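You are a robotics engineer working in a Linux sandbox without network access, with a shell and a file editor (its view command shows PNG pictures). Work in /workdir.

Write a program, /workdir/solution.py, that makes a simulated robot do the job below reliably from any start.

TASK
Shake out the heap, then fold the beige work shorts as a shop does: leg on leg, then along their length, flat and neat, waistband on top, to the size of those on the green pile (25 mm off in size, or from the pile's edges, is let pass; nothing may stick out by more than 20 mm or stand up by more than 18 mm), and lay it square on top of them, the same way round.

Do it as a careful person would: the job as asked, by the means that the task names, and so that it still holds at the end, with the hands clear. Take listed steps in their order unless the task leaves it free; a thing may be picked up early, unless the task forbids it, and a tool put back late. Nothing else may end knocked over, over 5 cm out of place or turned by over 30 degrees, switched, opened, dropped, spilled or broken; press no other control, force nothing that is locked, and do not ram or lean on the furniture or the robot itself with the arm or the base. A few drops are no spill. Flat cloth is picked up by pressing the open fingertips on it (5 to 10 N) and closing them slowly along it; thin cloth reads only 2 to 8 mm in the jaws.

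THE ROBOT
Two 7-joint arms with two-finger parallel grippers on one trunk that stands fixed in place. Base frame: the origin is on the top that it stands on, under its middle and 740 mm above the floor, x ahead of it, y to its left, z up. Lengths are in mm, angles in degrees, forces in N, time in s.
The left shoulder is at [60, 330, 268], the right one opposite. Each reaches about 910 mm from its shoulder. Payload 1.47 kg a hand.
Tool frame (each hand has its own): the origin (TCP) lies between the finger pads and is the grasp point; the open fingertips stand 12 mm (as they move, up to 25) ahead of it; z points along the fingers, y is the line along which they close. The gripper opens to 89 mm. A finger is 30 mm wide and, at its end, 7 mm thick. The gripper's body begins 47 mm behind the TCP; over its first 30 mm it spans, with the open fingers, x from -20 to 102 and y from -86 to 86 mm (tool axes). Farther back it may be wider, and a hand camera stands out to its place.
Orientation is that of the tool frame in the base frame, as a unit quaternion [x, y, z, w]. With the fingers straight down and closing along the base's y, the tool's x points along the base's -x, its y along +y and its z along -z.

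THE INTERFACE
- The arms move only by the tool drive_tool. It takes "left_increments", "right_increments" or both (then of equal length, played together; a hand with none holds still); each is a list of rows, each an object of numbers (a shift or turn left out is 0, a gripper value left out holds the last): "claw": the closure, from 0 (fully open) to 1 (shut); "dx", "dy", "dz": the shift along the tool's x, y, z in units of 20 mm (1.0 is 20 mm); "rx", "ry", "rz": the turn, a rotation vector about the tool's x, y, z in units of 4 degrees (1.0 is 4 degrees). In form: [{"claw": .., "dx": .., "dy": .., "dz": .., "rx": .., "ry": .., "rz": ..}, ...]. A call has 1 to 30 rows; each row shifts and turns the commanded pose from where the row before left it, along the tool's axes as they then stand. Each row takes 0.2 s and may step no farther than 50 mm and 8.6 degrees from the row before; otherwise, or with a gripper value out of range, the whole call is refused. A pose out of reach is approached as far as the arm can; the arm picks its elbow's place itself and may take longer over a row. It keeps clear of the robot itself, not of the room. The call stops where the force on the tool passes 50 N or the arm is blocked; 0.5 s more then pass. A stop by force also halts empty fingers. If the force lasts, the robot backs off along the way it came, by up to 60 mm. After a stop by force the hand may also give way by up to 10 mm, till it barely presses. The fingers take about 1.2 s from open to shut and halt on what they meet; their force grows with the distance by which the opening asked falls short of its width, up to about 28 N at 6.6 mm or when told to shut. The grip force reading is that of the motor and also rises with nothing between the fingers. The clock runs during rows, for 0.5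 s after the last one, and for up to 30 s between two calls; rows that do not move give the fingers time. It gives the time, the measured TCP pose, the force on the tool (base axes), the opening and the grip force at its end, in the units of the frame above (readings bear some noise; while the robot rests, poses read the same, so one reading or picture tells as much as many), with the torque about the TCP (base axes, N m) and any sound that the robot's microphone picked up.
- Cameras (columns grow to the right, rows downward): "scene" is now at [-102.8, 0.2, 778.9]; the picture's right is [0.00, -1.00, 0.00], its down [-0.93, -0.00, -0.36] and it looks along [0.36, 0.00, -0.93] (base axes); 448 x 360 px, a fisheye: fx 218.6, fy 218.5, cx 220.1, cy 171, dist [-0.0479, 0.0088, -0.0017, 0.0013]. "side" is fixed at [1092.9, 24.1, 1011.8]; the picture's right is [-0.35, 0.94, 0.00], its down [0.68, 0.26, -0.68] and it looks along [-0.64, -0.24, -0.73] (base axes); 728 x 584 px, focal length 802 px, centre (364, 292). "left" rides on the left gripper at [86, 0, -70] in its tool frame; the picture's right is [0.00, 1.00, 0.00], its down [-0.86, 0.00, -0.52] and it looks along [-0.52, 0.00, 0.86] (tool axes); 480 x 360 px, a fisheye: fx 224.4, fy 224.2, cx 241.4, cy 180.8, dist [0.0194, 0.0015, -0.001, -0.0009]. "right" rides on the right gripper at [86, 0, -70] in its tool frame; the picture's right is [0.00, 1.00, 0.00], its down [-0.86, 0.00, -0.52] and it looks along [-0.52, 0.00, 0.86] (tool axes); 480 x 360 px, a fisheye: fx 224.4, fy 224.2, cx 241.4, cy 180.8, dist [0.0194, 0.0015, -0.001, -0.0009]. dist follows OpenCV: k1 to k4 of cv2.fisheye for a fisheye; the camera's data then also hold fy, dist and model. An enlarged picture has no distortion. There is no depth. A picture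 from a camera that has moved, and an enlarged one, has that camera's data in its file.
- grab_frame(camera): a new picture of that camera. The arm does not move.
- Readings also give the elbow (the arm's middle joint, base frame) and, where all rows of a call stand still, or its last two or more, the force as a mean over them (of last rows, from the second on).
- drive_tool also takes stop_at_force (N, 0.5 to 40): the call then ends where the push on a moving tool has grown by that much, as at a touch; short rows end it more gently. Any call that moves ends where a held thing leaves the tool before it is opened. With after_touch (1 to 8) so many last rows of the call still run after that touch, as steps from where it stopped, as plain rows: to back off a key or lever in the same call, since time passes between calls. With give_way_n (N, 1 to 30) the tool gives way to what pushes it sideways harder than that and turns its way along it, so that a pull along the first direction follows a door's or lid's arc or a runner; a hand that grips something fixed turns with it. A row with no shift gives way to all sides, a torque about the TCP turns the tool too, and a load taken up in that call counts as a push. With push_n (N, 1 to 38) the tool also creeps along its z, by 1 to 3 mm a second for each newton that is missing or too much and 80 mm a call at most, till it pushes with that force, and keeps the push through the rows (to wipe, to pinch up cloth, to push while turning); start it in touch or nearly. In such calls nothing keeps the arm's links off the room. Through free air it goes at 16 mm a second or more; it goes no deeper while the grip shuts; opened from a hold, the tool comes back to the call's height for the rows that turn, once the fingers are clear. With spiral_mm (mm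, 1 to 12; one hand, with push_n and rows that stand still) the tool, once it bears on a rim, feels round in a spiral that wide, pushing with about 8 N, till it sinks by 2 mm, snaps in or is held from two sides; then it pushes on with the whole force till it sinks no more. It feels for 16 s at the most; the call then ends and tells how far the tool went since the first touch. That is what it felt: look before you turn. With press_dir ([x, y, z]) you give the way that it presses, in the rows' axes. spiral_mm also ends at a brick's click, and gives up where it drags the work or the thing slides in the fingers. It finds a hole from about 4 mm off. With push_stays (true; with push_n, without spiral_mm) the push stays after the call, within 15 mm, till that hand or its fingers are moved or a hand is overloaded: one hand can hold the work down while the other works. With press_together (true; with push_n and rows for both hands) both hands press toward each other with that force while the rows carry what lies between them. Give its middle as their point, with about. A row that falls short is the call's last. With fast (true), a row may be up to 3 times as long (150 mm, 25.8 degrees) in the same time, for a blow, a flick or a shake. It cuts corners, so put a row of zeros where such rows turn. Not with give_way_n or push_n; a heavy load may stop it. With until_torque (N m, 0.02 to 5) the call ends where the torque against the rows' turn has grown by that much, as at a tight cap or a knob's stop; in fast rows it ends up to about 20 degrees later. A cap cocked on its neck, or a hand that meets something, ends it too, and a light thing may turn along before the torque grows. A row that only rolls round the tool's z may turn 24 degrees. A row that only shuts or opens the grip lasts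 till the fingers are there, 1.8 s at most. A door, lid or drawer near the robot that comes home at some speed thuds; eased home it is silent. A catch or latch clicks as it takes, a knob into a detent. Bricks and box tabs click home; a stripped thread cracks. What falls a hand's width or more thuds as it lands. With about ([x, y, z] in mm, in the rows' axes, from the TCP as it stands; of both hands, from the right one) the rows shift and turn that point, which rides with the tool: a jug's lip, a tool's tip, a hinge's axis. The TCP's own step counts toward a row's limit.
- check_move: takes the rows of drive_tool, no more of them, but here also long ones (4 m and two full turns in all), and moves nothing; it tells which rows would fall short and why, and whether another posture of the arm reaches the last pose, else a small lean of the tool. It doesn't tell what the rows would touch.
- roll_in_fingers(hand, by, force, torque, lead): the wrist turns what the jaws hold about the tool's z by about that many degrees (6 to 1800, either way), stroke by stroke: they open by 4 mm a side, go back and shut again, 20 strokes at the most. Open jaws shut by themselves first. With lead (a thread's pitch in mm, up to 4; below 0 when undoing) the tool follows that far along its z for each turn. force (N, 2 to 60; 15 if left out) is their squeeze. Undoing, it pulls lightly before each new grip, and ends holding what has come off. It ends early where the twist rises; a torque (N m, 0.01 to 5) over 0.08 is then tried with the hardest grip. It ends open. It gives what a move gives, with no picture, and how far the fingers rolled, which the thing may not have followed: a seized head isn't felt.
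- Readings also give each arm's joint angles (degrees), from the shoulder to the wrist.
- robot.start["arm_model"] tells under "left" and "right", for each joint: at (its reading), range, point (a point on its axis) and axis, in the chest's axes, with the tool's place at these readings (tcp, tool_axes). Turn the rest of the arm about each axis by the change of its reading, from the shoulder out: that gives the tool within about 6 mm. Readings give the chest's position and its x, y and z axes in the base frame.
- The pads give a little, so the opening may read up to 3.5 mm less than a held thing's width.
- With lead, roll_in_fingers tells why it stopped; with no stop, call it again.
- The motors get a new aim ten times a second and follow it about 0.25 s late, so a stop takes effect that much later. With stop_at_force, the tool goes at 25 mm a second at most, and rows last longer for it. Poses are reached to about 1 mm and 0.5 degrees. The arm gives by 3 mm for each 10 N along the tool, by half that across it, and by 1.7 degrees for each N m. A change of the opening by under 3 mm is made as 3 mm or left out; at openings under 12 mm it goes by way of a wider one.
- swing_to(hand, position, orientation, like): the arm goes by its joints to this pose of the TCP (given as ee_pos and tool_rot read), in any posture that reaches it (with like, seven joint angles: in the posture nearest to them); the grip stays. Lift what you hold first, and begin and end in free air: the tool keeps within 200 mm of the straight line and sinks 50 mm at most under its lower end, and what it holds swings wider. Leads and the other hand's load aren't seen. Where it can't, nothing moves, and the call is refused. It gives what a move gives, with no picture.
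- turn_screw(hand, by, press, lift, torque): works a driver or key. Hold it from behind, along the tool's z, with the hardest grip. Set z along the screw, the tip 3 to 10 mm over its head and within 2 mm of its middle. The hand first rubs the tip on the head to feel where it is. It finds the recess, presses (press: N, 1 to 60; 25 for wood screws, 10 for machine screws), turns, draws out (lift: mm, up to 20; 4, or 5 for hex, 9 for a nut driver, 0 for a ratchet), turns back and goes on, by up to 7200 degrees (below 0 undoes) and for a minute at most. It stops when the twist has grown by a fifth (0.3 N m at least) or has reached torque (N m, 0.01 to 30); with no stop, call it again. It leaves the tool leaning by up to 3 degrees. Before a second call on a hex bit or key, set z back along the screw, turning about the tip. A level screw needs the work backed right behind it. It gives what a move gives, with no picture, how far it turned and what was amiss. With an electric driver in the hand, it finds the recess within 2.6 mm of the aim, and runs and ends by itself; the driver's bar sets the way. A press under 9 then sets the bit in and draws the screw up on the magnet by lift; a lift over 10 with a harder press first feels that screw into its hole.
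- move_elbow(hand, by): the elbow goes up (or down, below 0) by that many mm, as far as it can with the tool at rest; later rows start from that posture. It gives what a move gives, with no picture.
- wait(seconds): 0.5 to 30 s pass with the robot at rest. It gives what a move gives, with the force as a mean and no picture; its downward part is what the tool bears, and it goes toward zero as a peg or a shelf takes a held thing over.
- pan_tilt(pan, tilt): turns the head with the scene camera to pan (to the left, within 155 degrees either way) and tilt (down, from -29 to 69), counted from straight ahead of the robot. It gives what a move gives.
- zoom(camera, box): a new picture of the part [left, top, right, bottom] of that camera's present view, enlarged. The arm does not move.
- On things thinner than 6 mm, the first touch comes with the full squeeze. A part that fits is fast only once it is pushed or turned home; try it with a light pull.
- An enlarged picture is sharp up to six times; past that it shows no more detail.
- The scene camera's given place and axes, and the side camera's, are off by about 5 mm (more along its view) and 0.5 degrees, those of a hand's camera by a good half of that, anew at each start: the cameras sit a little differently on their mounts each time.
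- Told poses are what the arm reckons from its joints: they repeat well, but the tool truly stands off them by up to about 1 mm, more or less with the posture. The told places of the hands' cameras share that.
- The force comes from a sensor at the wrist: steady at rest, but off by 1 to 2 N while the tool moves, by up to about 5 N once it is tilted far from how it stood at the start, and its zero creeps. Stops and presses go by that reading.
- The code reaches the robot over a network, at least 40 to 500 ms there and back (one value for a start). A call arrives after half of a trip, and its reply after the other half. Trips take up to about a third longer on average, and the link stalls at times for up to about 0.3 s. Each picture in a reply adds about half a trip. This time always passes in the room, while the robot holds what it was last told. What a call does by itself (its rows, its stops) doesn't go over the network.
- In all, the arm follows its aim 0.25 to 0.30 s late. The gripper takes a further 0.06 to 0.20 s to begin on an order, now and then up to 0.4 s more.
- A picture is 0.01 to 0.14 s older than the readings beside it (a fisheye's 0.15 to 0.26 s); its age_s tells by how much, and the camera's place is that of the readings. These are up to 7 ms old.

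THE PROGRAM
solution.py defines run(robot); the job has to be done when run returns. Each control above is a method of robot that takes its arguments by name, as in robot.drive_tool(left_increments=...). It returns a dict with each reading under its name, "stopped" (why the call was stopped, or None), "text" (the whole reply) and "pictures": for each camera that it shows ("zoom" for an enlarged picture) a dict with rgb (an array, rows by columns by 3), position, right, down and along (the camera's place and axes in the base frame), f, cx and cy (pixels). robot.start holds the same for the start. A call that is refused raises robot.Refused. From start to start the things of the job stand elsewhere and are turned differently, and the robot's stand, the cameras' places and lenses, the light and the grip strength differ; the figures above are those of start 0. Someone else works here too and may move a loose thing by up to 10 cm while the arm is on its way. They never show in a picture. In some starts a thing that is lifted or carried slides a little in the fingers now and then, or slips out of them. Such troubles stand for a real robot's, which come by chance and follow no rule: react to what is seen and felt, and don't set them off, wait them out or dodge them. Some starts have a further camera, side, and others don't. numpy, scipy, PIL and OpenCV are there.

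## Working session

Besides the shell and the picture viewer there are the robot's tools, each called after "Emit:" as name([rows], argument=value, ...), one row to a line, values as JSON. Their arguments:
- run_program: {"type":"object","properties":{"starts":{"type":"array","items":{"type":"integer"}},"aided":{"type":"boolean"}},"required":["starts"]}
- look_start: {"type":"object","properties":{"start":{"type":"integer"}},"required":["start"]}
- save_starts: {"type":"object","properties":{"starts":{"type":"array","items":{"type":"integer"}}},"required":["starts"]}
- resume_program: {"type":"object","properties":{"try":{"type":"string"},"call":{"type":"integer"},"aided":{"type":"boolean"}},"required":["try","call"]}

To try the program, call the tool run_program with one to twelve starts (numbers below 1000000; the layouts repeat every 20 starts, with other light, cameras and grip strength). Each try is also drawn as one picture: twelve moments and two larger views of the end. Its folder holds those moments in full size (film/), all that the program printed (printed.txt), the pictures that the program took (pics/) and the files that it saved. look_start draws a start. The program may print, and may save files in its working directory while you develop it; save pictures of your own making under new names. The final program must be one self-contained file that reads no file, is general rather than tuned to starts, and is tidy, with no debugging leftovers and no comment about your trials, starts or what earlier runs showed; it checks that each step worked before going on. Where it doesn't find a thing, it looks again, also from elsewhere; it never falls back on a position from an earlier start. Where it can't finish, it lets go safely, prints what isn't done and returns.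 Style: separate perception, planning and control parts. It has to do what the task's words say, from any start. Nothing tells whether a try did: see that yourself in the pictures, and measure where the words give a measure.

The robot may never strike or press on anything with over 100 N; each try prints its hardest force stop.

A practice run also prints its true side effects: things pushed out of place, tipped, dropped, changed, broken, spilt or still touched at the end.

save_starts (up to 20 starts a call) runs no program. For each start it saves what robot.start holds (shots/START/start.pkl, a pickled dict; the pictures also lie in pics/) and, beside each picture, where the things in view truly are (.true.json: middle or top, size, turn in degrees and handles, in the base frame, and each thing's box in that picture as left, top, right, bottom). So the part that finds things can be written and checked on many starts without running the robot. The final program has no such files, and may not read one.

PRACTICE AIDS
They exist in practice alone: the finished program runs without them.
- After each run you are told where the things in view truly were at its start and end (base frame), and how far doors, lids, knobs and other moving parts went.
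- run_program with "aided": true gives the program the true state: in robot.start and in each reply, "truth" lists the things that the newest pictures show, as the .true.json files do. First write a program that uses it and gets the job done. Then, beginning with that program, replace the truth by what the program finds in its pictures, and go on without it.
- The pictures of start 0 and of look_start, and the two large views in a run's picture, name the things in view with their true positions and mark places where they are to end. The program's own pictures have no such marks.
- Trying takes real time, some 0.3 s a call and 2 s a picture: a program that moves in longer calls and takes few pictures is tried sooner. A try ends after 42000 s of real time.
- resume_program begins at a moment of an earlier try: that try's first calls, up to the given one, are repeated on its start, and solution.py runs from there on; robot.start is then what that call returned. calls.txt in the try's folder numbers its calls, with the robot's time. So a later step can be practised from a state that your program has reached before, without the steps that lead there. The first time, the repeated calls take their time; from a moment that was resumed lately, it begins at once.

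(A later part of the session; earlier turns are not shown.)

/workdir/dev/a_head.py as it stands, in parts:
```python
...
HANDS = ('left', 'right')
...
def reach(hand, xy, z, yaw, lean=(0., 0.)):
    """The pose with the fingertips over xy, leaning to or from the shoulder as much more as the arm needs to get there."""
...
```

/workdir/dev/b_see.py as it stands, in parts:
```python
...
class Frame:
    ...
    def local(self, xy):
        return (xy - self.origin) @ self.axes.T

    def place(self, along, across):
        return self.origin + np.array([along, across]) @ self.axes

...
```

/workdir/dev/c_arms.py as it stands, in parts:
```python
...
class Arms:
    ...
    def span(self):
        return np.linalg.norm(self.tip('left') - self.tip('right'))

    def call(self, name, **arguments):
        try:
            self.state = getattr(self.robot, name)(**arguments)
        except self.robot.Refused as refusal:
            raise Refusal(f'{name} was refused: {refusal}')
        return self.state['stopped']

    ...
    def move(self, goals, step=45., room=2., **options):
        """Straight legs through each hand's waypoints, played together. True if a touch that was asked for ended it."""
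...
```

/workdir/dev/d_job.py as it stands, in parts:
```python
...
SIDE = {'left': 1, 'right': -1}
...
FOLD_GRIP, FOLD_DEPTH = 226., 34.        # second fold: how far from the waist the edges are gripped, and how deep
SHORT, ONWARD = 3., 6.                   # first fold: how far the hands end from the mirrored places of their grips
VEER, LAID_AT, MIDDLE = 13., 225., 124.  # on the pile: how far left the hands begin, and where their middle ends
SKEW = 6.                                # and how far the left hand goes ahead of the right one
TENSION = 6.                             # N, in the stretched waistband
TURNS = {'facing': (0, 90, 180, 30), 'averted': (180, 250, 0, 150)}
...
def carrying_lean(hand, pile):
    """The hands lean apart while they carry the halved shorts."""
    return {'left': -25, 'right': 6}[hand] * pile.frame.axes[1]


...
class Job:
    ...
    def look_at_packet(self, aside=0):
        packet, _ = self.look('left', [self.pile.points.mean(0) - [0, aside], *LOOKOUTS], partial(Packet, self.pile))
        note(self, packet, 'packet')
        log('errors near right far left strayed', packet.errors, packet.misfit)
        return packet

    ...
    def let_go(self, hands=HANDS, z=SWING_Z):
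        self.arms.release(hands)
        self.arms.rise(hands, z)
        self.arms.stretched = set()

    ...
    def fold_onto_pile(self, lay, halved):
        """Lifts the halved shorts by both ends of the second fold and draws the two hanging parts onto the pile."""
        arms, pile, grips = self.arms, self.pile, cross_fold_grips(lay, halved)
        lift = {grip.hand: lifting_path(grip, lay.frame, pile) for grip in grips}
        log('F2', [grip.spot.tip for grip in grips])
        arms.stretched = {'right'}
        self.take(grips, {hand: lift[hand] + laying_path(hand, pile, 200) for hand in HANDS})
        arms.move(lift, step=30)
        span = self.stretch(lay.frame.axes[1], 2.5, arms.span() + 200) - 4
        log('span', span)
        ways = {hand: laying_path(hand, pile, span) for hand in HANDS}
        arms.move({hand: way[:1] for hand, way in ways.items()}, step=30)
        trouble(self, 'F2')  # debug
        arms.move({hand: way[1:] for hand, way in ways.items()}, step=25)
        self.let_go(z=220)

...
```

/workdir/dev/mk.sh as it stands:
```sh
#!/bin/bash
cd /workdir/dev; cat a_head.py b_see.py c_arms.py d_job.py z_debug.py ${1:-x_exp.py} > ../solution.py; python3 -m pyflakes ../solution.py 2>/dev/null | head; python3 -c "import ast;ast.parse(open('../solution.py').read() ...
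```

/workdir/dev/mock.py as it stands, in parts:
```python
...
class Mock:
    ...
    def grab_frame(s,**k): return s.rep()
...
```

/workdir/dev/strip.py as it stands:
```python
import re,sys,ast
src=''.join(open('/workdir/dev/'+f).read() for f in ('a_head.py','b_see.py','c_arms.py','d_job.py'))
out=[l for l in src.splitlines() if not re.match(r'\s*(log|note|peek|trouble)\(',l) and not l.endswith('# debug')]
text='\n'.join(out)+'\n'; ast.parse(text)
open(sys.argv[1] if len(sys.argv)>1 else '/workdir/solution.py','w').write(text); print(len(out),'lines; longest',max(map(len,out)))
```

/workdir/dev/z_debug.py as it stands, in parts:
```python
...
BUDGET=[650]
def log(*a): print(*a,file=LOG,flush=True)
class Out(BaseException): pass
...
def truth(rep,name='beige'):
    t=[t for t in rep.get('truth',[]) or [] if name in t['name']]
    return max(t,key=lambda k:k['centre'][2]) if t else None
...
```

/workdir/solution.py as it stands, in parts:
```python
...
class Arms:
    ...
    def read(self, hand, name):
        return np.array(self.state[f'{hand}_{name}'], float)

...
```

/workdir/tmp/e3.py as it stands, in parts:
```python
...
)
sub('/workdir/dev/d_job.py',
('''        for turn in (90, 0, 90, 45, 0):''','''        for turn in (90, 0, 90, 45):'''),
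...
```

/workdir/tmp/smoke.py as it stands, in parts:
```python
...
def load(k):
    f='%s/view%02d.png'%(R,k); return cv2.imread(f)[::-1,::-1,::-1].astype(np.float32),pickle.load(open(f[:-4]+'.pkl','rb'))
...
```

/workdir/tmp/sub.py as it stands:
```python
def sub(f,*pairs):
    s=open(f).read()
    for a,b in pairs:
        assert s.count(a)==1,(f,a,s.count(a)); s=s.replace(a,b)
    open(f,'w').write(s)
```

```bash
cd /workdir; mkdir -p keep/061; for r in runs/061_*; do cp -r $r keep/061/; done; cat > dev/x_lay.py <<'E'
def vary(): BUDGET[0]=215
END=[(191,6,.1,100),(225,6,0,72)]
VARS={'base':[(35,6,1,350),(35,6,1,276),(55,6,1,231)]+END,
 'left':[(42,20,1,350),(42,20,1,276),(62,20,1,231)]+END,
 'both':[(43,6,1,350),(43,6,1,276),(63,6,1,231)]+END,
 'back':[(75,6,1,350),(35,6,1,276),(55,6,1,231)]+END,
 'slant':[(20,6,1,350),(50,6,1,276),(78,6,1,231)]+END,
 'drag':[(0,6,1,350),(0,6,1,285),(65,6,1,280),(80,6,1,231)]+END,
 'high':[(35,6,1,350),(35,6,1,276),(55,6,1,231),(125,6,.6,205),(205,6,.1,130),(225,6,0,72)],
 'again':[(35,6,1,350),(35,6,1,276),(55,6,1,231)]+END}
def trouble(job,stage,*a,**k):
    if stage!='F2': return
    a=job.arms; pile=job.pile; F=pile.frame; span=a.span(); R={}
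    def see():
        t=truth(job.robot.grab_frame(camera='left'))
        P=np.vstack([t['own_corners'],t['neck'],t['centre'],t['corners']]); return np.c_[F.local(P[:,:2]),P[:,2]]
    def ways(st): return {h:[reach(h,F.place(al+SIDE[h]*sk/2,MIDDLE+VEER*sh+SIDE[h]*span/2),z,F.angle,carrying_lean(h,pile)) for al,sk,sh,z in st] for h in HANDS}
    for name,st in VARS.items():
        if R:
            a.move(ways([(170,6,.2,130),(60,6,1,240),(45,6,1,300),st[0]]),step=30); a.call('wait',seconds=.8)
            if name in('both','again'): R['hang'+name]=see()
        a.move(ways(st[1:]),step=25); R[name]=see(); log('VAR',name,R[name][:6].round().astype(int).tolist())
        pickle.dump((span,R),open('vars.pkl','wb'))
    job.let_go(z=220); job.look_at_packet(); raise Out()
E
dev/mk.sh x_lay.py
```

```text
(no output)
```

Emit:
run_program(starts=[208,209,210,212,213,214,215,216,217,218,219,221], aided=true)

```text
start 208: the program ran to its end; ended at 333 s after 163 calls; force stops 0; side effects: none; picture: runs/062_start208/film.png
truly, at the start (base frame, mm): beige work shorts middle [472.0, -211.0, 30.0], its own corners (two of the hem, then the upper outer ends) [[522.0, -218.0, 1.0], [515.0, -107.0, 1.0], [398.0, -87.0, 4.0], [376.0, -229.0, 3.0]], the middle of its top edge [447.0, -130.0, 1.0], 19% lying open
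truly, at the end (base frame, mm): beige work shorts middle [500.0, 402.0, 43.0], its own corners (two of the hem, then the upper outer ends) [[449.0, 559.0, 34.0], [430.0, 579.0, 39.0], [404.0, 467.0, 36.0], [358.0, 427.0, 50.0]], the middle of its top edge [368.0, 278.0, 35.0], 31% lying open

start 209: the program ran to its end; ended at 322 s after 183 calls; force stops 0; side effects: none; picture: runs/062_start209/film.png
truly, at the start (base frame, mm): beige work shorts middle [374.0, -210.0, 30.0], its own corners (two of the hem, then the upper outer ends) [[424.0, -211.0, 1.0], [403.0, -101.0, 1.0], [285.0, -96.0, 4.0], [281.0, -240.0, 3.0]], the middle of its top edge [339.0, -133.0, 1.0], 19% lying open
truly, at the end (base frame, mm): beige work shorts middle [371.0, 455.0, 44.0], its own corners (two of the hem, then the upper outer ends) [[326.0, 621.0, 34.0], [299.0, 615.0, 46.0], [253.0, 525.0, 41.0], [243.0, 492.0, 55.0]], the middle of its top edge [243.0, 348.0, 34.0], 30% lying open

start 210: the program ran to its end; ended at 355 s after 155 calls; force stops 0; side effects: none; picture: runs/062_start210/film.png
truly, at the start (base frame, mm): beige work shorts middle [449.0, -259.0, 30.0], its own corners (two of the hem, then the upper outer ends) [[498.0, -248.0, 1.0], [453.0, -146.0, 1.0], [337.0, -169.0, 4.0], [366.0, -310.0, 3.0]], the middle of its top edge [398.0, -192.0, 1.0], 19% lying open
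truly, at the end (base frame, mm): beige work shorts middle [472.0, 453.0, 47.0], its own corners (two of the hem, then the upper outer ends) [[398.0, 623.0, 30.0], [382.0, 606.0, 38.0], [341.0, 487.0, 33.0], [343.0, 484.0, 58.0]], the middle of its top edge [366.0, 316.0, 35.0], 29% lying open

start 212: the program ran to its end; ended at 353 s after 184 calls; force stops 0; side effects: none; picture: runs/062_start212/film.png
truly, at the start (base frame, mm): beige work shorts middle [394.0, -249.0, 30.0], its own corners (two of the hem, then the upper outer ends) [[443.0, -239.0, 1.0], [398.0, -137.0, 1.0], [282.0, -159.0, 4.0], [311.0, -300.0, 3.0]], the middle of its top edge [343.0, -182.0, 1.0], 19% lying open
truly, at the end (base frame, mm): beige work shorts middle [415.0, 433.0, 44.0], its own corners (two of the hem, then the upper outer ends) [[358.0, 593.0, 33.0], [339.0, 591.0, 59.0], [301.0, 498.0, 35.0], [287.0, 473.0, 48.0]], the middle of its top edge [283.0, 316.0, 36.0], 29% lying open

start 213: the program ran to its end; ended at 309 s after 175 calls; force stops 0; side effects: none; picture: runs/062_start213/film.png
truly, at the start (base frame, mm): beige work shorts middle [431.0, -259.0, 30.0], its own corners (two of the hem, then the upper outer ends) [[479.0, -247.0, 1.0], [430.0, -146.0, 1.0], [315.0, -173.0, 4.0], [349.0, -313.0, 3.0]], the middle of its top edge [377.0, -194.0, 1.0], 19% lying open
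truly, at the end (base frame, mm): beige work shorts middle [487.0, 417.0, 45.0], its own corners (two of the hem, then the upper outer ends) [[425.0, 581.0, 36.0], [399.0, 580.0, 42.0], [339.0, 459.0, 25.0], [348.0, 444.0, 53.0]], the middle of its top edge [375.0, 313.0, 34.0], 30% lying open

start 214: the program ran to its end; ended at 324 s after 180 calls; force stops 0; side effects: none; picture: runs/062_start214/film.png
truly, at the start (base frame, mm): beige work shorts middle [471.0, -200.0, 30.0], its own corners (two of the hem, then the upper outer ends) [[519.0, -214.0, 1.0], [528.0, -103.0, 1.0], [415.0, -67.0, 4.0], [374.0, -205.0, 3.0]], the middle of its top edge [458.0, -117.0, 1.0], 19% lying open
truly, at the end (base frame, mm): beige work shorts middle [427.0, 444.0, 44.0], its own corners (two of the hem, then the upper outer ends) [[366.0, 600.0, 35.0], [366.0, 619.0, 44.0], [301.0, 500.0, 39.0], [295.0, 482.0, 53.0]], the middle of its top edge [296.0, 317.0, 38.0], 29% lying open

start 215: the program ran to its end; ended at 346 s after 186 calls; force stops 0; side effects: none; picture: runs/062_start215/film.png
truly, at the start (base frame, mm): beige work shorts middle [311.0, -196.0, 30.0], its own corners (two of the hem, then the upper outer ends) [[361.0, -200.0, 1.0], [346.0, -89.0, 1.0], [228.0, -79.0, 4.0], [217.0, -222.0, 3.0]], the middle of its top edge [280.0, -118.0, 1.0], 19% lying open
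truly, at the end (base frame, mm): beige work shorts middle [372.0, 483.0, 44.0], its own corners (two of the hem, then the upper outer ends) [[280.0, 625.0, 34.0], [247.0, 611.0, 38.0], [237.0, 519.0, 37.0], [238.0, 496.0, 52.0]], the middle of its top edge [266.0, 343.0, 37.0], 30% lying open

start 216: the program ran to its end; ended at 332 s after 173 calls; force stops 0; side effects: none; picture: runs/062_start216/film.png
truly, at the start (base frame, mm): beige work shorts middle [439.0, -186.0, 30.0], its own corners (two of the hem, then the upper outer ends) [[488.0, -194.0, 1.0], [482.0, -82.0, 1.0], [366.0, -62.0, 4.0], [343.0, -204.0, 3.0]], the middle of its top edge [415.0, -105.0, 1.0], 19% lying open
truly, at the end (base frame, mm): beige work shorts middle [470.0, 426.0, 44.0], its own corners (two of the hem, then the upper outer ends) [[407.0, 585.0, 34.0], [396.0, 584.0, 51.0], [348.0, 492.0, 41.0], [335.0, 470.0, 48.0]], the middle of its top edge [338.0, 312.0, 34.0], 29% lying open

start 217: the program ran to its end; ended at 352 s after 186 calls; force stops 0; side effects: none; picture: runs/062_start217/film.png
truly, at the start (base frame, mm): beige work shorts middle [336.0, -176.0, 30.0], its own corners (two of the hem, then the upper outer ends) [[385.0, -187.0, 1.0], [385.0, -75.0, 1.0], [270.0, -48.0, 4.0], [239.0, -189.0, 3.0]], the middle of its top edge [316.0, -94.0, 1.0], 19% lying open
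truly, at the end (base frame, mm): beige work shorts middle [367.0, 443.0, 43.0], its own corners (two of the hem, then the upper outer ends) [[294.0, 596.0, 33.0], [265.0, 596.0, 40.0], [228.0, 498.0, 40.0], [231.0, 475.0, 53.0]], the middle of its top edge [247.0, 319.0, 34.0], 31% lying open

start 218: the program ran to its end; ended at 326 s after 182 calls; force stops 0; side effects: none; picture: runs/062_start218/film.png
truly, at the start (base frame, mm): beige work shorts middle [362.0, -274.0, 30.0], its own corners (two of the hem, then the upper outer ends) [[405.0, -300.0, 1.0], [442.0, -195.0, 1.0], [342.0, -132.0, 4.0], [267.0, -254.0, 3.0]], the middle of its top edge [371.0, -190.0, 1.0], 19% lying open
truly, at the end (base frame, mm): beige work shorts middle [391.0, 430.0, 44.0], its own corners (two of the hem, then the upper outer ends) [[319.0, 586.0, 34.0], [287.0, 581.0, 41.0], [262.0, 481.0, 39.0], [253.0, 452.0, 51.0]], the middle of its top edge [273.0, 302.0, 34.0], 30% lying open

start 219: the program ran to its end; ended at 412 s after 182 calls; force stops 0; side effects: none; picture: runs/062_start219/film.png
truly, at the start (base frame, mm): beige work shorts middle [321.0, -200.0, 30.0], its own corners (two of the hem, then the upper outer ends) [[369.0, -188.0, 1.0], [320.0, -87.0, 1.0], [205.0, -114.0, 4.0], [239.0, -254.0, 3.0]], the middle of its top edge [267.0, -135.0, 1.0], 19% lying open
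truly, at the end (base frame, mm): beige work shorts middle [394.0, 412.0, 44.0], its own corners (two of the hem, then the upper outer ends) [[306.0, 561.0, 36.0], [277.0, 534.0, 39.0], [254.0, 457.0, 36.0], [256.0, 439.0, 50.0]], the middle of its top edge [286.0, 278.0, 36.0], 29% lying open

start 221: the program ran to its end; ended at 325 s after 185 calls; force stops 0; side effects: none; picture: runs/062_start221/film.png
truly, at the start (base frame, mm): beige work shorts middle [344.0, -260.0, 30.0], its own corners (two of the hem, then the upper outer ends) [[394.0, -266.0, 1.0], [384.0, -155.0, 1.0], [267.0, -138.0, 4.0], [248.0, -281.0, 3.0]], the middle of its top edge [317.0, -180.0, 1.0], 19% lying open
truly, at the end (base frame, mm): beige work shorts middle [392.0, 429.0, 43.0], its own corners (two of the hem, then the upper outer ends) [[358.0, 613.0, 33.0], [303.0, 580.0, 39.0], [276.0, 486.0, 38.0], [256.0, 487.0, 43.0]], the middle of its top edge [246.0, 311.0, 46.0], 32% lying open
```

```bash
cd /workdir; cp bak/solution061.py solution.py; cat > tmp/vars.py <<'E'
import pickle,glob,sys,numpy as np
np.set_printoptions(precision=0,suppress=True,linewidth=220)
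D={r[-3:]:pickle.load(open(r+'/vars.pkl','rb')) for r in sys.argv[1:] if glob.glob(r+'/vars.pkl')}
print(list(D),'span',np.array([d[0] for d in D.values()]))
for n in next(iter(D.values()))[1]:
    X=np.array([d[1][n] for d in D.values() if n in d[1]])
    print('%-10s'%n,*['%s %4.0f±%2.0f,%4.0f±%2.0f'%(k,X[:,i,0].mean(),X[:,i,0].std(),X[:,i,1].mean(),X[:,i,1].std()) for i,k in enumerate(['h0','| h1','| A','| B','| neck','| c'])],'c %.1f'%X[:,5,0].mean())
    print('           h1',X[:,1,0],'h0',X[:,0,0], 'z1',X[:,1,2])
E
python3 tmp/vars.py runs/062_*; grep -h "MISS\|SETBACK\|errors" runs/062_*/log.txt | cut -c1-160
```

```text
['208', '209', '210', '212', '213', '214', '215', '216', '217', '218', '219', '221'] span [226. 207. 204. 221. 211. 202. 207. 202. 204. 218. 206. 203.]
base       h0   91±11, 288± 9 | h1   63±12, 287±14 | A   15±15, 193±11 | B    7± 4, 171± 5 | neck   19± 6,  20±10 | c  147± 4, 136± 4 c 147.1
           h1 [75. 64. 60. 70. 65. 86. 40. 65. 60. 67. 44. 56.] h0 [103.  93.  73.  94.  94.  99.  78.  90.  92. 109.  72.  98.] z1 [50. 46. 44. 55. 45. 45. 41. 50. 42. 43. 47. 46.]
left       h0   91±10, 292± 8 | h1   62±11, 293±14 | A   25±14, 196± 9 | B    8± 6, 173± 7 | neck   17±11,  21±10 | c  146± 4, 136± 4 c 146.4
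           h1 [77. 61. 58. 73. 63. 81. 40. 61. 55. 67. 52. 52.] h0 [ 98.  94.  77.  99.  94.  99.  78.  82.  90. 107.  78. 100.] z1 [45. 46. 43. 54. 47. 42. 40. 51. 43. 43. 43. 44.]
hangboth   h0   70±10, 291± 8 | h1   38±13, 289±14 | A    8±12, 198±11 | B  -22± 8, 192± 7 | neck   -5±10,  28± 9 | c   42± 2, 145± 4 c 41.6
           h1 [47. 43. 32. 60. 50. 24. 12. 28. 40. 47. 41. 31.] h0 [72. 76. 65. 86. 74. 77. 47. 62. 74. 82. 66. 61.] z1 [134. 123. 128. 126. 123. 141. 113. 133. 121. 120. 101. 113.]
both       h0   88±10, 294± 8 | h1   59±12, 294±15 | A   24±15, 195± 9 | B    9± 7, 173± 6 | neck   21± 9,  19±10 | c  146± 4, 137± 3 c 146.0
           h1 [75. 57. 58. 65. 60. 84. 39. 60. 56. 64. 43. 48.] h0 [ 96.  92.  74.  89.  91.  92.  72.  77.  89. 101.  78. 101.] z1 [43. 44. 42. 53. 47. 44. 39. 53. 42. 41. 43. 44.]
back       h0   80± 9, 297± 8 | h1   56±13, 294±16 | A   21±16, 195±10 | B    7± 5, 171± 5 | neck   15± 9,  17±11 | c  142± 3, 137± 4 c 142.0
           h1 [73. 58. 54. 61. 60. 79. 32. 63. 50. 59. 40. 38.] h0 [91. 86. 69. 75. 85. 83. 64. 73. 79. 93. 71. 87.] z1 [43. 46. 42. 55. 47. 44. 38. 53. 44. 40. 41. 42.]
slant      h0  100± 9, 297± 8 | h1   64±12, 296±15 | A   34±12, 195± 9 | B   20±12, 178± 9 | neck   35±10,  21±11 | c  153± 5, 139± 3 c 153.4
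           h1 [77. 64. 56. 77. 63. 88. 44. 70. 55. 66. 50. 54.] h0 [107. 102.  87. 100. 106. 100.  90.  94.  98. 115.  85. 114.] z1 [42. 44. 38. 53. 43. 43. 44. 49. 40. 39. 45. 45.]
drag       h0  114±11, 296± 9 | h1   86±17, 294±14 | A   44±15, 198±10 | B   23± 9, 180± 9 | neck   38± 7,  22±11 | c  163± 6, 139± 4 c 162.6
           h1 [ 99.  93.  62. 108.  94. 102.  67.  79.  93.  99.  52.  79.] h0 [116. 117. 103. 129. 117. 113. 102.  97. 119. 133.  99. 126.] z1 [45. 46. 42. 56. 46. 44. 45. 49. 45. 45. 44. 44.]
high       h0   86± 7, 297± 9 | h1   58±13, 293±15 | A   19±11, 195±11 | B   15± 6, 179± 7 | neck   18± 7,  18±10 | c  146± 3, 138± 4 c 146.1
           h1 [76. 56. 55. 65. 61. 86. 39. 64. 55. 57. 42. 44.] h0 [96. 86. 84. 88. 88. 88. 76. 80. 85. 94. 74. 96.] z1 [43. 46. 37. 58. 42. 46. 40. 51. 42. 41. 44. 44.]
hangagain  h0   59±11, 295± 8 | h1   27±14, 290±14 | A    0±12, 199±11 | B  -29± 7, 193± 7 | neck  -13±11,  28± 9 | c   33± 2, 146± 4 c 33.2
           h1 [43. 27. 18. 47. 42. 10. -1. 26. 27. 39. 26. 14.] h0 [68. 63. 48. 75. 65. 61. 33. 57. 60. 73. 55. 48.] z1 [136. 124. 126. 127. 122. 142. 113. 134. 120. 121. 101. 115.]
again      h0   80± 8, 300± 7 | h1   56±14, 295±16 | A   16±12, 194±11 | B    8± 5, 173± 5 | neck   17± 7,  18±11 | c  142± 3, 138± 4 c 141.8
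           h1 [74. 59. 52. 64. 60. 81. 32. 63. 48. 55. 38. 39.] h0 [91. 86. 68. 82. 86. 81. 67. 75. 76. 87. 70. 91.] z1 [42. 47. 39. 60. 45. 45. 43. 53. 43. 43. 43. 43.]
errors near right far left strayed [-12.8  -1.6 -14.1  17.1   0. ] 18.67866890286472
errors near right far left strayed [ -6.5  -3.6 -10.2   4.7   0. ] 10.212425984647268
errors near right far left strayed [ -0.2  -2.2 -15.4  11.2   0. ] 15.37419920684431
errors near right far left strayed [ 5.4 -1.3 -6.9  1.1  0. ] 12.33167118331247
errors near right far left strayed [ -5.9  -9.2 -16.2   7.8   0. ] 16.995653643124186
errors near right far left strayed [ -1.8   9.3 -11.6  16.6   0. ] 16.603776668709372
errors near right far left strayed [ -7.9   1.2 -16.9  -0.7   0. ] 16.94967009449789
errors near right far left strayed [ 3.5 -5.3 -5.8 -3.8  0. ] 9.335761495911175
errors near right far left strayed [ -4.2  -2.7 -11.5   1.3   0. ] 11.485582130913883
errors near right far left strayed [ -3.7  -4.1 -11.6   9.2   0. ] 13.32419170672324
errors near right far left strayed [ -2.6   4.3 -11.7  -0.8   0. ] 11.671309050930176
errors near right far left strayed [ 0.6  2.6 -3.6 19.8  0. ] 19.8052980057775
```

```bash
cd /workdir; for f in $(ls -d runs/0[3-6]*/solution.py | awk -F'[/_]' '!s[$2]++'); do echo $f $(grep -h "^FOLD_GRIP\|^VEER\|^LAID_AT" $f | sed 's/#.*//') $(grep -h "LAID_AT - " $f | head -1); done | cut -c1-230 | uniq -f1; python3 tmp/feat.py runs/062_*
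```

```text
runs/030_start10/solution.py
runs/031_start0/solution.py FOLD_GRIP, FOLD_DEPTH = 215., 34. VEER, AHEAD, MIDDLE = 15., 14., 122.
runs/033_start21/solution.py FOLD_GRIP, FOLD_DEPTH = 224., 34. VEER, AHEAD, MIDDLE = 13., 4., 122.
runs/051_start120/solution.py FOLD_GRIP, FOLD_DEPTH = 232., 34. VEER, LAID_AT, MIDDLE = 13., 228., 122. stations = [(40, 1, 345), (40, 1, 270), (60, 1, 225), (LAID_AT - 34, .1, 100), (LAID_AT, 0, 72)]
runs/054_start140/solution.py FOLD_GRIP, FOLD_DEPTH = 226., 34. VEER, LAID_AT, MIDDLE = 13., 228., 122. stations = [(30, 1, 350), (30, 1, 276), (50, 1, 231), (LAID_AT - 34, .1, 100), (LAID_AT, 0, 72)]
runs/057_start162/solution.py FOLD_GRIP, FOLD_DEPTH = 226., 34. VEER, LAID_AT, MIDDLE = 13., 228., 124. stations = [(38, 1, 350), (38, 1, 276), (58, 1, 231), (LAID_AT - 34, .1, 100), (LAID_AT, 0, 72)]
runs/060_start164/solution.py FOLD_GRIP, FOLD_DEPTH = 226., 34. VEER, LAID_AT, MIDDLE = 13., 225., 124. stations = [(35, 1, 350), (35, 1, 276), (55, 1, 231), (LAID_AT - 34, .1, 100), (LAID_AT, 0, 72)]
062 208 waist [225. 225. 234.] hem [241. 237.] dx  -63 ang  1.1 near [ -7.  -9. -14.] notch [-21. -13.] far [-23. -17. -10.] out 21 hull 21
062 209 waist [219. 228. 235.] hem [163. 148.] dx -175 ang -2.9 near [11.  5. -9.] notch [-25. -17.] far [-14. -11.  -7.] out 24 hull 13
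062 210 waist [217. 224. 220.] hem [253. 247.] dx  -58 ang -0.1 near [16. 12. -0.] notch [-31. -22.] far [-22. -17. -12.] out 31 hull 18
062 212 waist [221. 230. 239.] hem [172. 158.] dx -112 ang -1.0 near [14. 14.  3.] notch [-18. -10.] far [-14.  -7.  -6.] out 18 hull 12
062 213 waist [228. 232. 240.] hem [230. 225.] dx  -57 ang  2.9 near [  3.  -1. -10.] notch [-26. -18.] far [-24. -17. -12.] out 26 hull 21
062 214 waist [218. 225. 230.] hem [212. 215.] dx -123 ang  0.9 near [ 6.  3. -5.] notch [-15.  -9.] far [-23. -15.  -7.] out 18 hull 19
062 215 waist [220. 229. 238.] hem [154. 142.] dx -161 ang  8.8 near [  4.   3. -12.] notch [-45. -45.] far [-17. -22. -19.] out 44 hull 32
062 216 waist [226. 224. 235.] hem [238. 232.] dx  -73 ang -1.2 near [13. 13.  3.] notch [-13.  -8.] far [-8. -5. -3.] out 14 hull 8
062 217 waist [215. 217. 230.] hem [163. 159.] dx -164 ang  2.1 near [ 5.  3. -9.] notch [-39. -33.] far [-11. -11. -12.] out 38 hull 28
062 218 waist [215. 220. 230.] hem [147. 142.] dx -159 ang  5.8 near [ 3.  4. -8.] notch [-34. -28.] far [-18. -13.  -9.] out 33 hull 25
062 219 waist [217. 225. 231.] hem [136. 130.] dx -162 ang  6.0 near [ 6.  4. -6.] notch [-37. -37.] far [-16. -22. -12.] out 38 hull 18
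062 221 waist [215. 228. 239.] hem [169. 148.] dx -145 ang -6.3 near [15.  8. -3.] notch [-33. -32.] far [-5. -2. -1.] out 33 hull 20
mean [ 220.  226.  233. -121.    1.    7.    5.   -6.  -28.  -23.  -16.  -13.
   -9.   28.   20.]
std [ 4.  4.  5. 45.  4.  6.  6.  5. 10. 12.  6.  6.  5.  9.  7.]
[[-0.3  0.2 -0.1 -0.1 -0.6  1.   0.9  0.8  0.1  0.1  0.5  0.6  0.5 -0.1 -0.5]
 [-0.   0.  -0.2  0.2 -0.5  0.8  0.9  1.   0.4  0.4  0.4  0.6  0.6 -0.4 -0.7]
 [ 0.6  0.2  0.   0.6 -0.5  0.1  0.1  0.4  1.   1.  -0.2  0.4  0.6 -1.  -0.7]
 [-0.1 -0.1  0.3 -0.  -0.8  0.6  0.5  0.6  0.4  0.4  0.8  1.   0.9 -0.5 -0.5]]
```

```bash
cd /workdir; python3 - <<'E'
import sys; sys.path.insert(0,'tmp')
from sub import sub
sub('dev/d_job.py',
("FOLD_GRIP, FOLD_DEPTH = 226., 34. ","FOLD_GRIP, FOLD_DEPTH = 236., 34. "),
("VEER, LAID_AT, MIDDLE = 13., 225., 124.  # on the pile: how far left the hands begin, and where their middle ends\n"
 "SKEW = 6.                                # and how far the left hand goes ahead of the right one\n",
 "VEER, LAID_AT, MIDDLE = 11., 235., 124.  # on the pile: how far left the hands begin, where their middle ends,\n"
 "SKEW = 8.                                # and how far the left hand ends ahead of the right one\n"),
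("""    stations = [(35, 1, 350), (35, 1, 276), (55, 1, 231), (LAID_AT - 34, .1, 100), (LAID_AT, 0, 72)]
    aside = SIDE[hand] * np.array([SKEW, span]) / 2 @ pile.frame.axes
    return [reach(hand, pile.frame.place(along, MIDDLE + VEER * share) + aside, z, pile.frame.angle, carrying_lean(hand, pile))
            for along, share, z in stations]
""","""    end = LAID_AT + SIDE[hand] * SKEW / 2
    stations = [(44, 1, 350), (44, 1, 276), (64, 1, 231), (end - 34, .1, 100), (end, 0, 72)]
    return [reach(hand, pile.frame.place(along, MIDDLE + VEER * share + SIDE[hand] * span / 2), z, pile.frame.angle,
                  carrying_lean(hand, pile)) for along, share, z in stations]
"""),
("""        trouble(self, 'F2')  # debug
""","""        trouble(self, 'F2')  # debug
        arms.call('wait', seconds=1.)
"""))
E
python3 dev/strip.py; python3 - <<'E'
import glob,pickle,numpy as np
np.set_printoptions(precision=0,suppress=True,linewidth=200)
M={}
for n,f in (('old','bak/solution061.py'),('new','solution.py')):
    M[n]={}; exec(open(f).read(),M[n])
seen={}
for r in sorted(glob.glob('runs/05[137]_*')+glob.glob('runs/062_*')):
    v=sorted(glob.glob(r+'/view*.pkl'))
    if v:
        i=pickle.load(open(v[-1],'rb'))
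        if i['frame']: seen[int(r.split('start')[1])%20]=i['frame']
for k,fr in sorted(seen.items()):
    out=[]
    for n,m in M.items():
        class P: frame=m['Frame'](*fr)
        for span in (188,205):
            p=m['laying_path']('right',P,span)[-1]; low=(p[:3]+m['rotation'](p).apply(m['HAND_OUTLINE']))[:,2].min()
            out+=[np.linalg.norm(p[4:]),low]
    print(k,fr[0],fr[1],np.array(out))
E
```

```text
1483 lines; longest 130
0 [318. 336.] 1.0 [43. 65. 40. 70. 45. 63. 42. 67.]
1 [230. 311.] -7.0 [ 16. 107.  14. 111.  17. 106.  15. 109.]
2 [258. 264.] 3.0 [ 17. 106.  15. 109.  18. 105.  17. 106.]
3 [251. 256.] 2.5 [ 14. 110.  13. 112.  16. 108.  14. 111.]
4 [338. 328.] 5.0 [53. 53. 48. 61. 62. 40. 53. 53.]
5 [339. 312.] -2.0 [37. 75. 34. 80. 39. 72. 36. 77.]
6 [325. 250.] 3.5 [24. 97. 23. 99. 26. 95. 24. 98.]
7 [336. 227.] 1.5 [ 20. 103.  19. 105.  22. 100.  20. 103.]
8 [366. 255.] 1.5 [31. 87. 29. 90. 33. 85. 31. 88.]
9 [220. 328.] -4.0 [ 21. 100.  19. 103.  22.  98.  20. 101.]
10 [336. 316.] 1.0 [41. 70. 38. 74. 43. 67. 40. 72.]
11 [286. 269.] -1.0 [ 19. 103.  17. 106.  20. 101.  18. 105.]
12 [271. 294.] -1.0 [ 22.  98.  20. 101.  23.  96.  21. 100.]
13 [359. 272.] 3.5 [36. 80. 34. 83. 38. 77. 36. 81.]
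14 [282. 302.] -0.5 [25. 93. 24. 95. 27. 90. 25. 94.]
15 [256. 331.] 8.5 [37. 76. 35. 80. 39. 73. 37. 77.]
16 [317. 297.] -3.0 [28. 89. 26. 92. 29. 87. 27. 91.]
17 [231. 299.] 2.5 [ 20. 101.  18. 104.  21. 100.  20. 101.]
18 [261. 273.] 5.5 [ 21. 101.  19. 104.  22.  99.  21. 101.]
19 [268. 262.] 6.0 [ 20. 103.  18. 105.  21. 101.  20. 103.]
```

```bash
cd /workdir; ls; ls runs | tail -5; python3 tmp/undef.py solution.py; wc -l solution.py; diff solution.py bak/solution061.py
```

```text
bak
dev
keep
pics
runs
shots
solution.py
start0
tmp
062_start216
062_start217
062_start218
062_start219
062_start221
unused globals ['run']
unused members []
unknown members ['THICKNESS']
1483 solution.py
842c842
< FOLD_GRIP, FOLD_DEPTH = 236., 34.        # second fold: how far from the waist the edges are gripped, and how deep
---
> FOLD_GRIP, FOLD_DEPTH = 226., 34.        # second fold: how far from the waist the edges are gripped, and how deep
844,845c844,845
< VEER, LAID_AT, MIDDLE = 11., 235., 124.  # on the pile: how far left the hands begin, where their middle ends,
< SKEW = 8.                                # and how far the left hand ends ahead of the right one
---
> VEER, LAID_AT, MIDDLE = 13., 225., 124.  # on the pile: how far left the hands begin, and where their middle ends
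> SKEW = 6.                                # and how far the left hand goes ahead of the right one
1019,1022c1019,1022
<     end = LAID_AT + SIDE[hand] * SKEW / 2
<     stations = [(44, 1, 350), (44, 1, 276), (64, 1, 231), (end - 34, .1, 100), (end, 0, 72)]
<     return [reach(hand, pile.frame.place(along, MIDDLE + VEER * share + SIDE[hand] * span / 2), z, pile.frame.angle,
<                   carrying_lean(hand, pile)) for along, share, z in stations]
---
>     stations = [(35, 1, 350), (35, 1, 276), (55, 1, 231), (LAID_AT - 34, .1, 100), (LAID_AT, 0, 72)]
>     aside = SIDE[hand] * np.array([SKEW, span]) / 2 @ pile.frame.axes
>     return [reach(hand, pile.frame.place(along, MIDDLE + VEER * share) + aside, z, pile.frame.angle, carrying_lean(hand, pile))
>             for along, share, z in stations]
1382d1381
<         arms.call('wait', seconds=1.)
```

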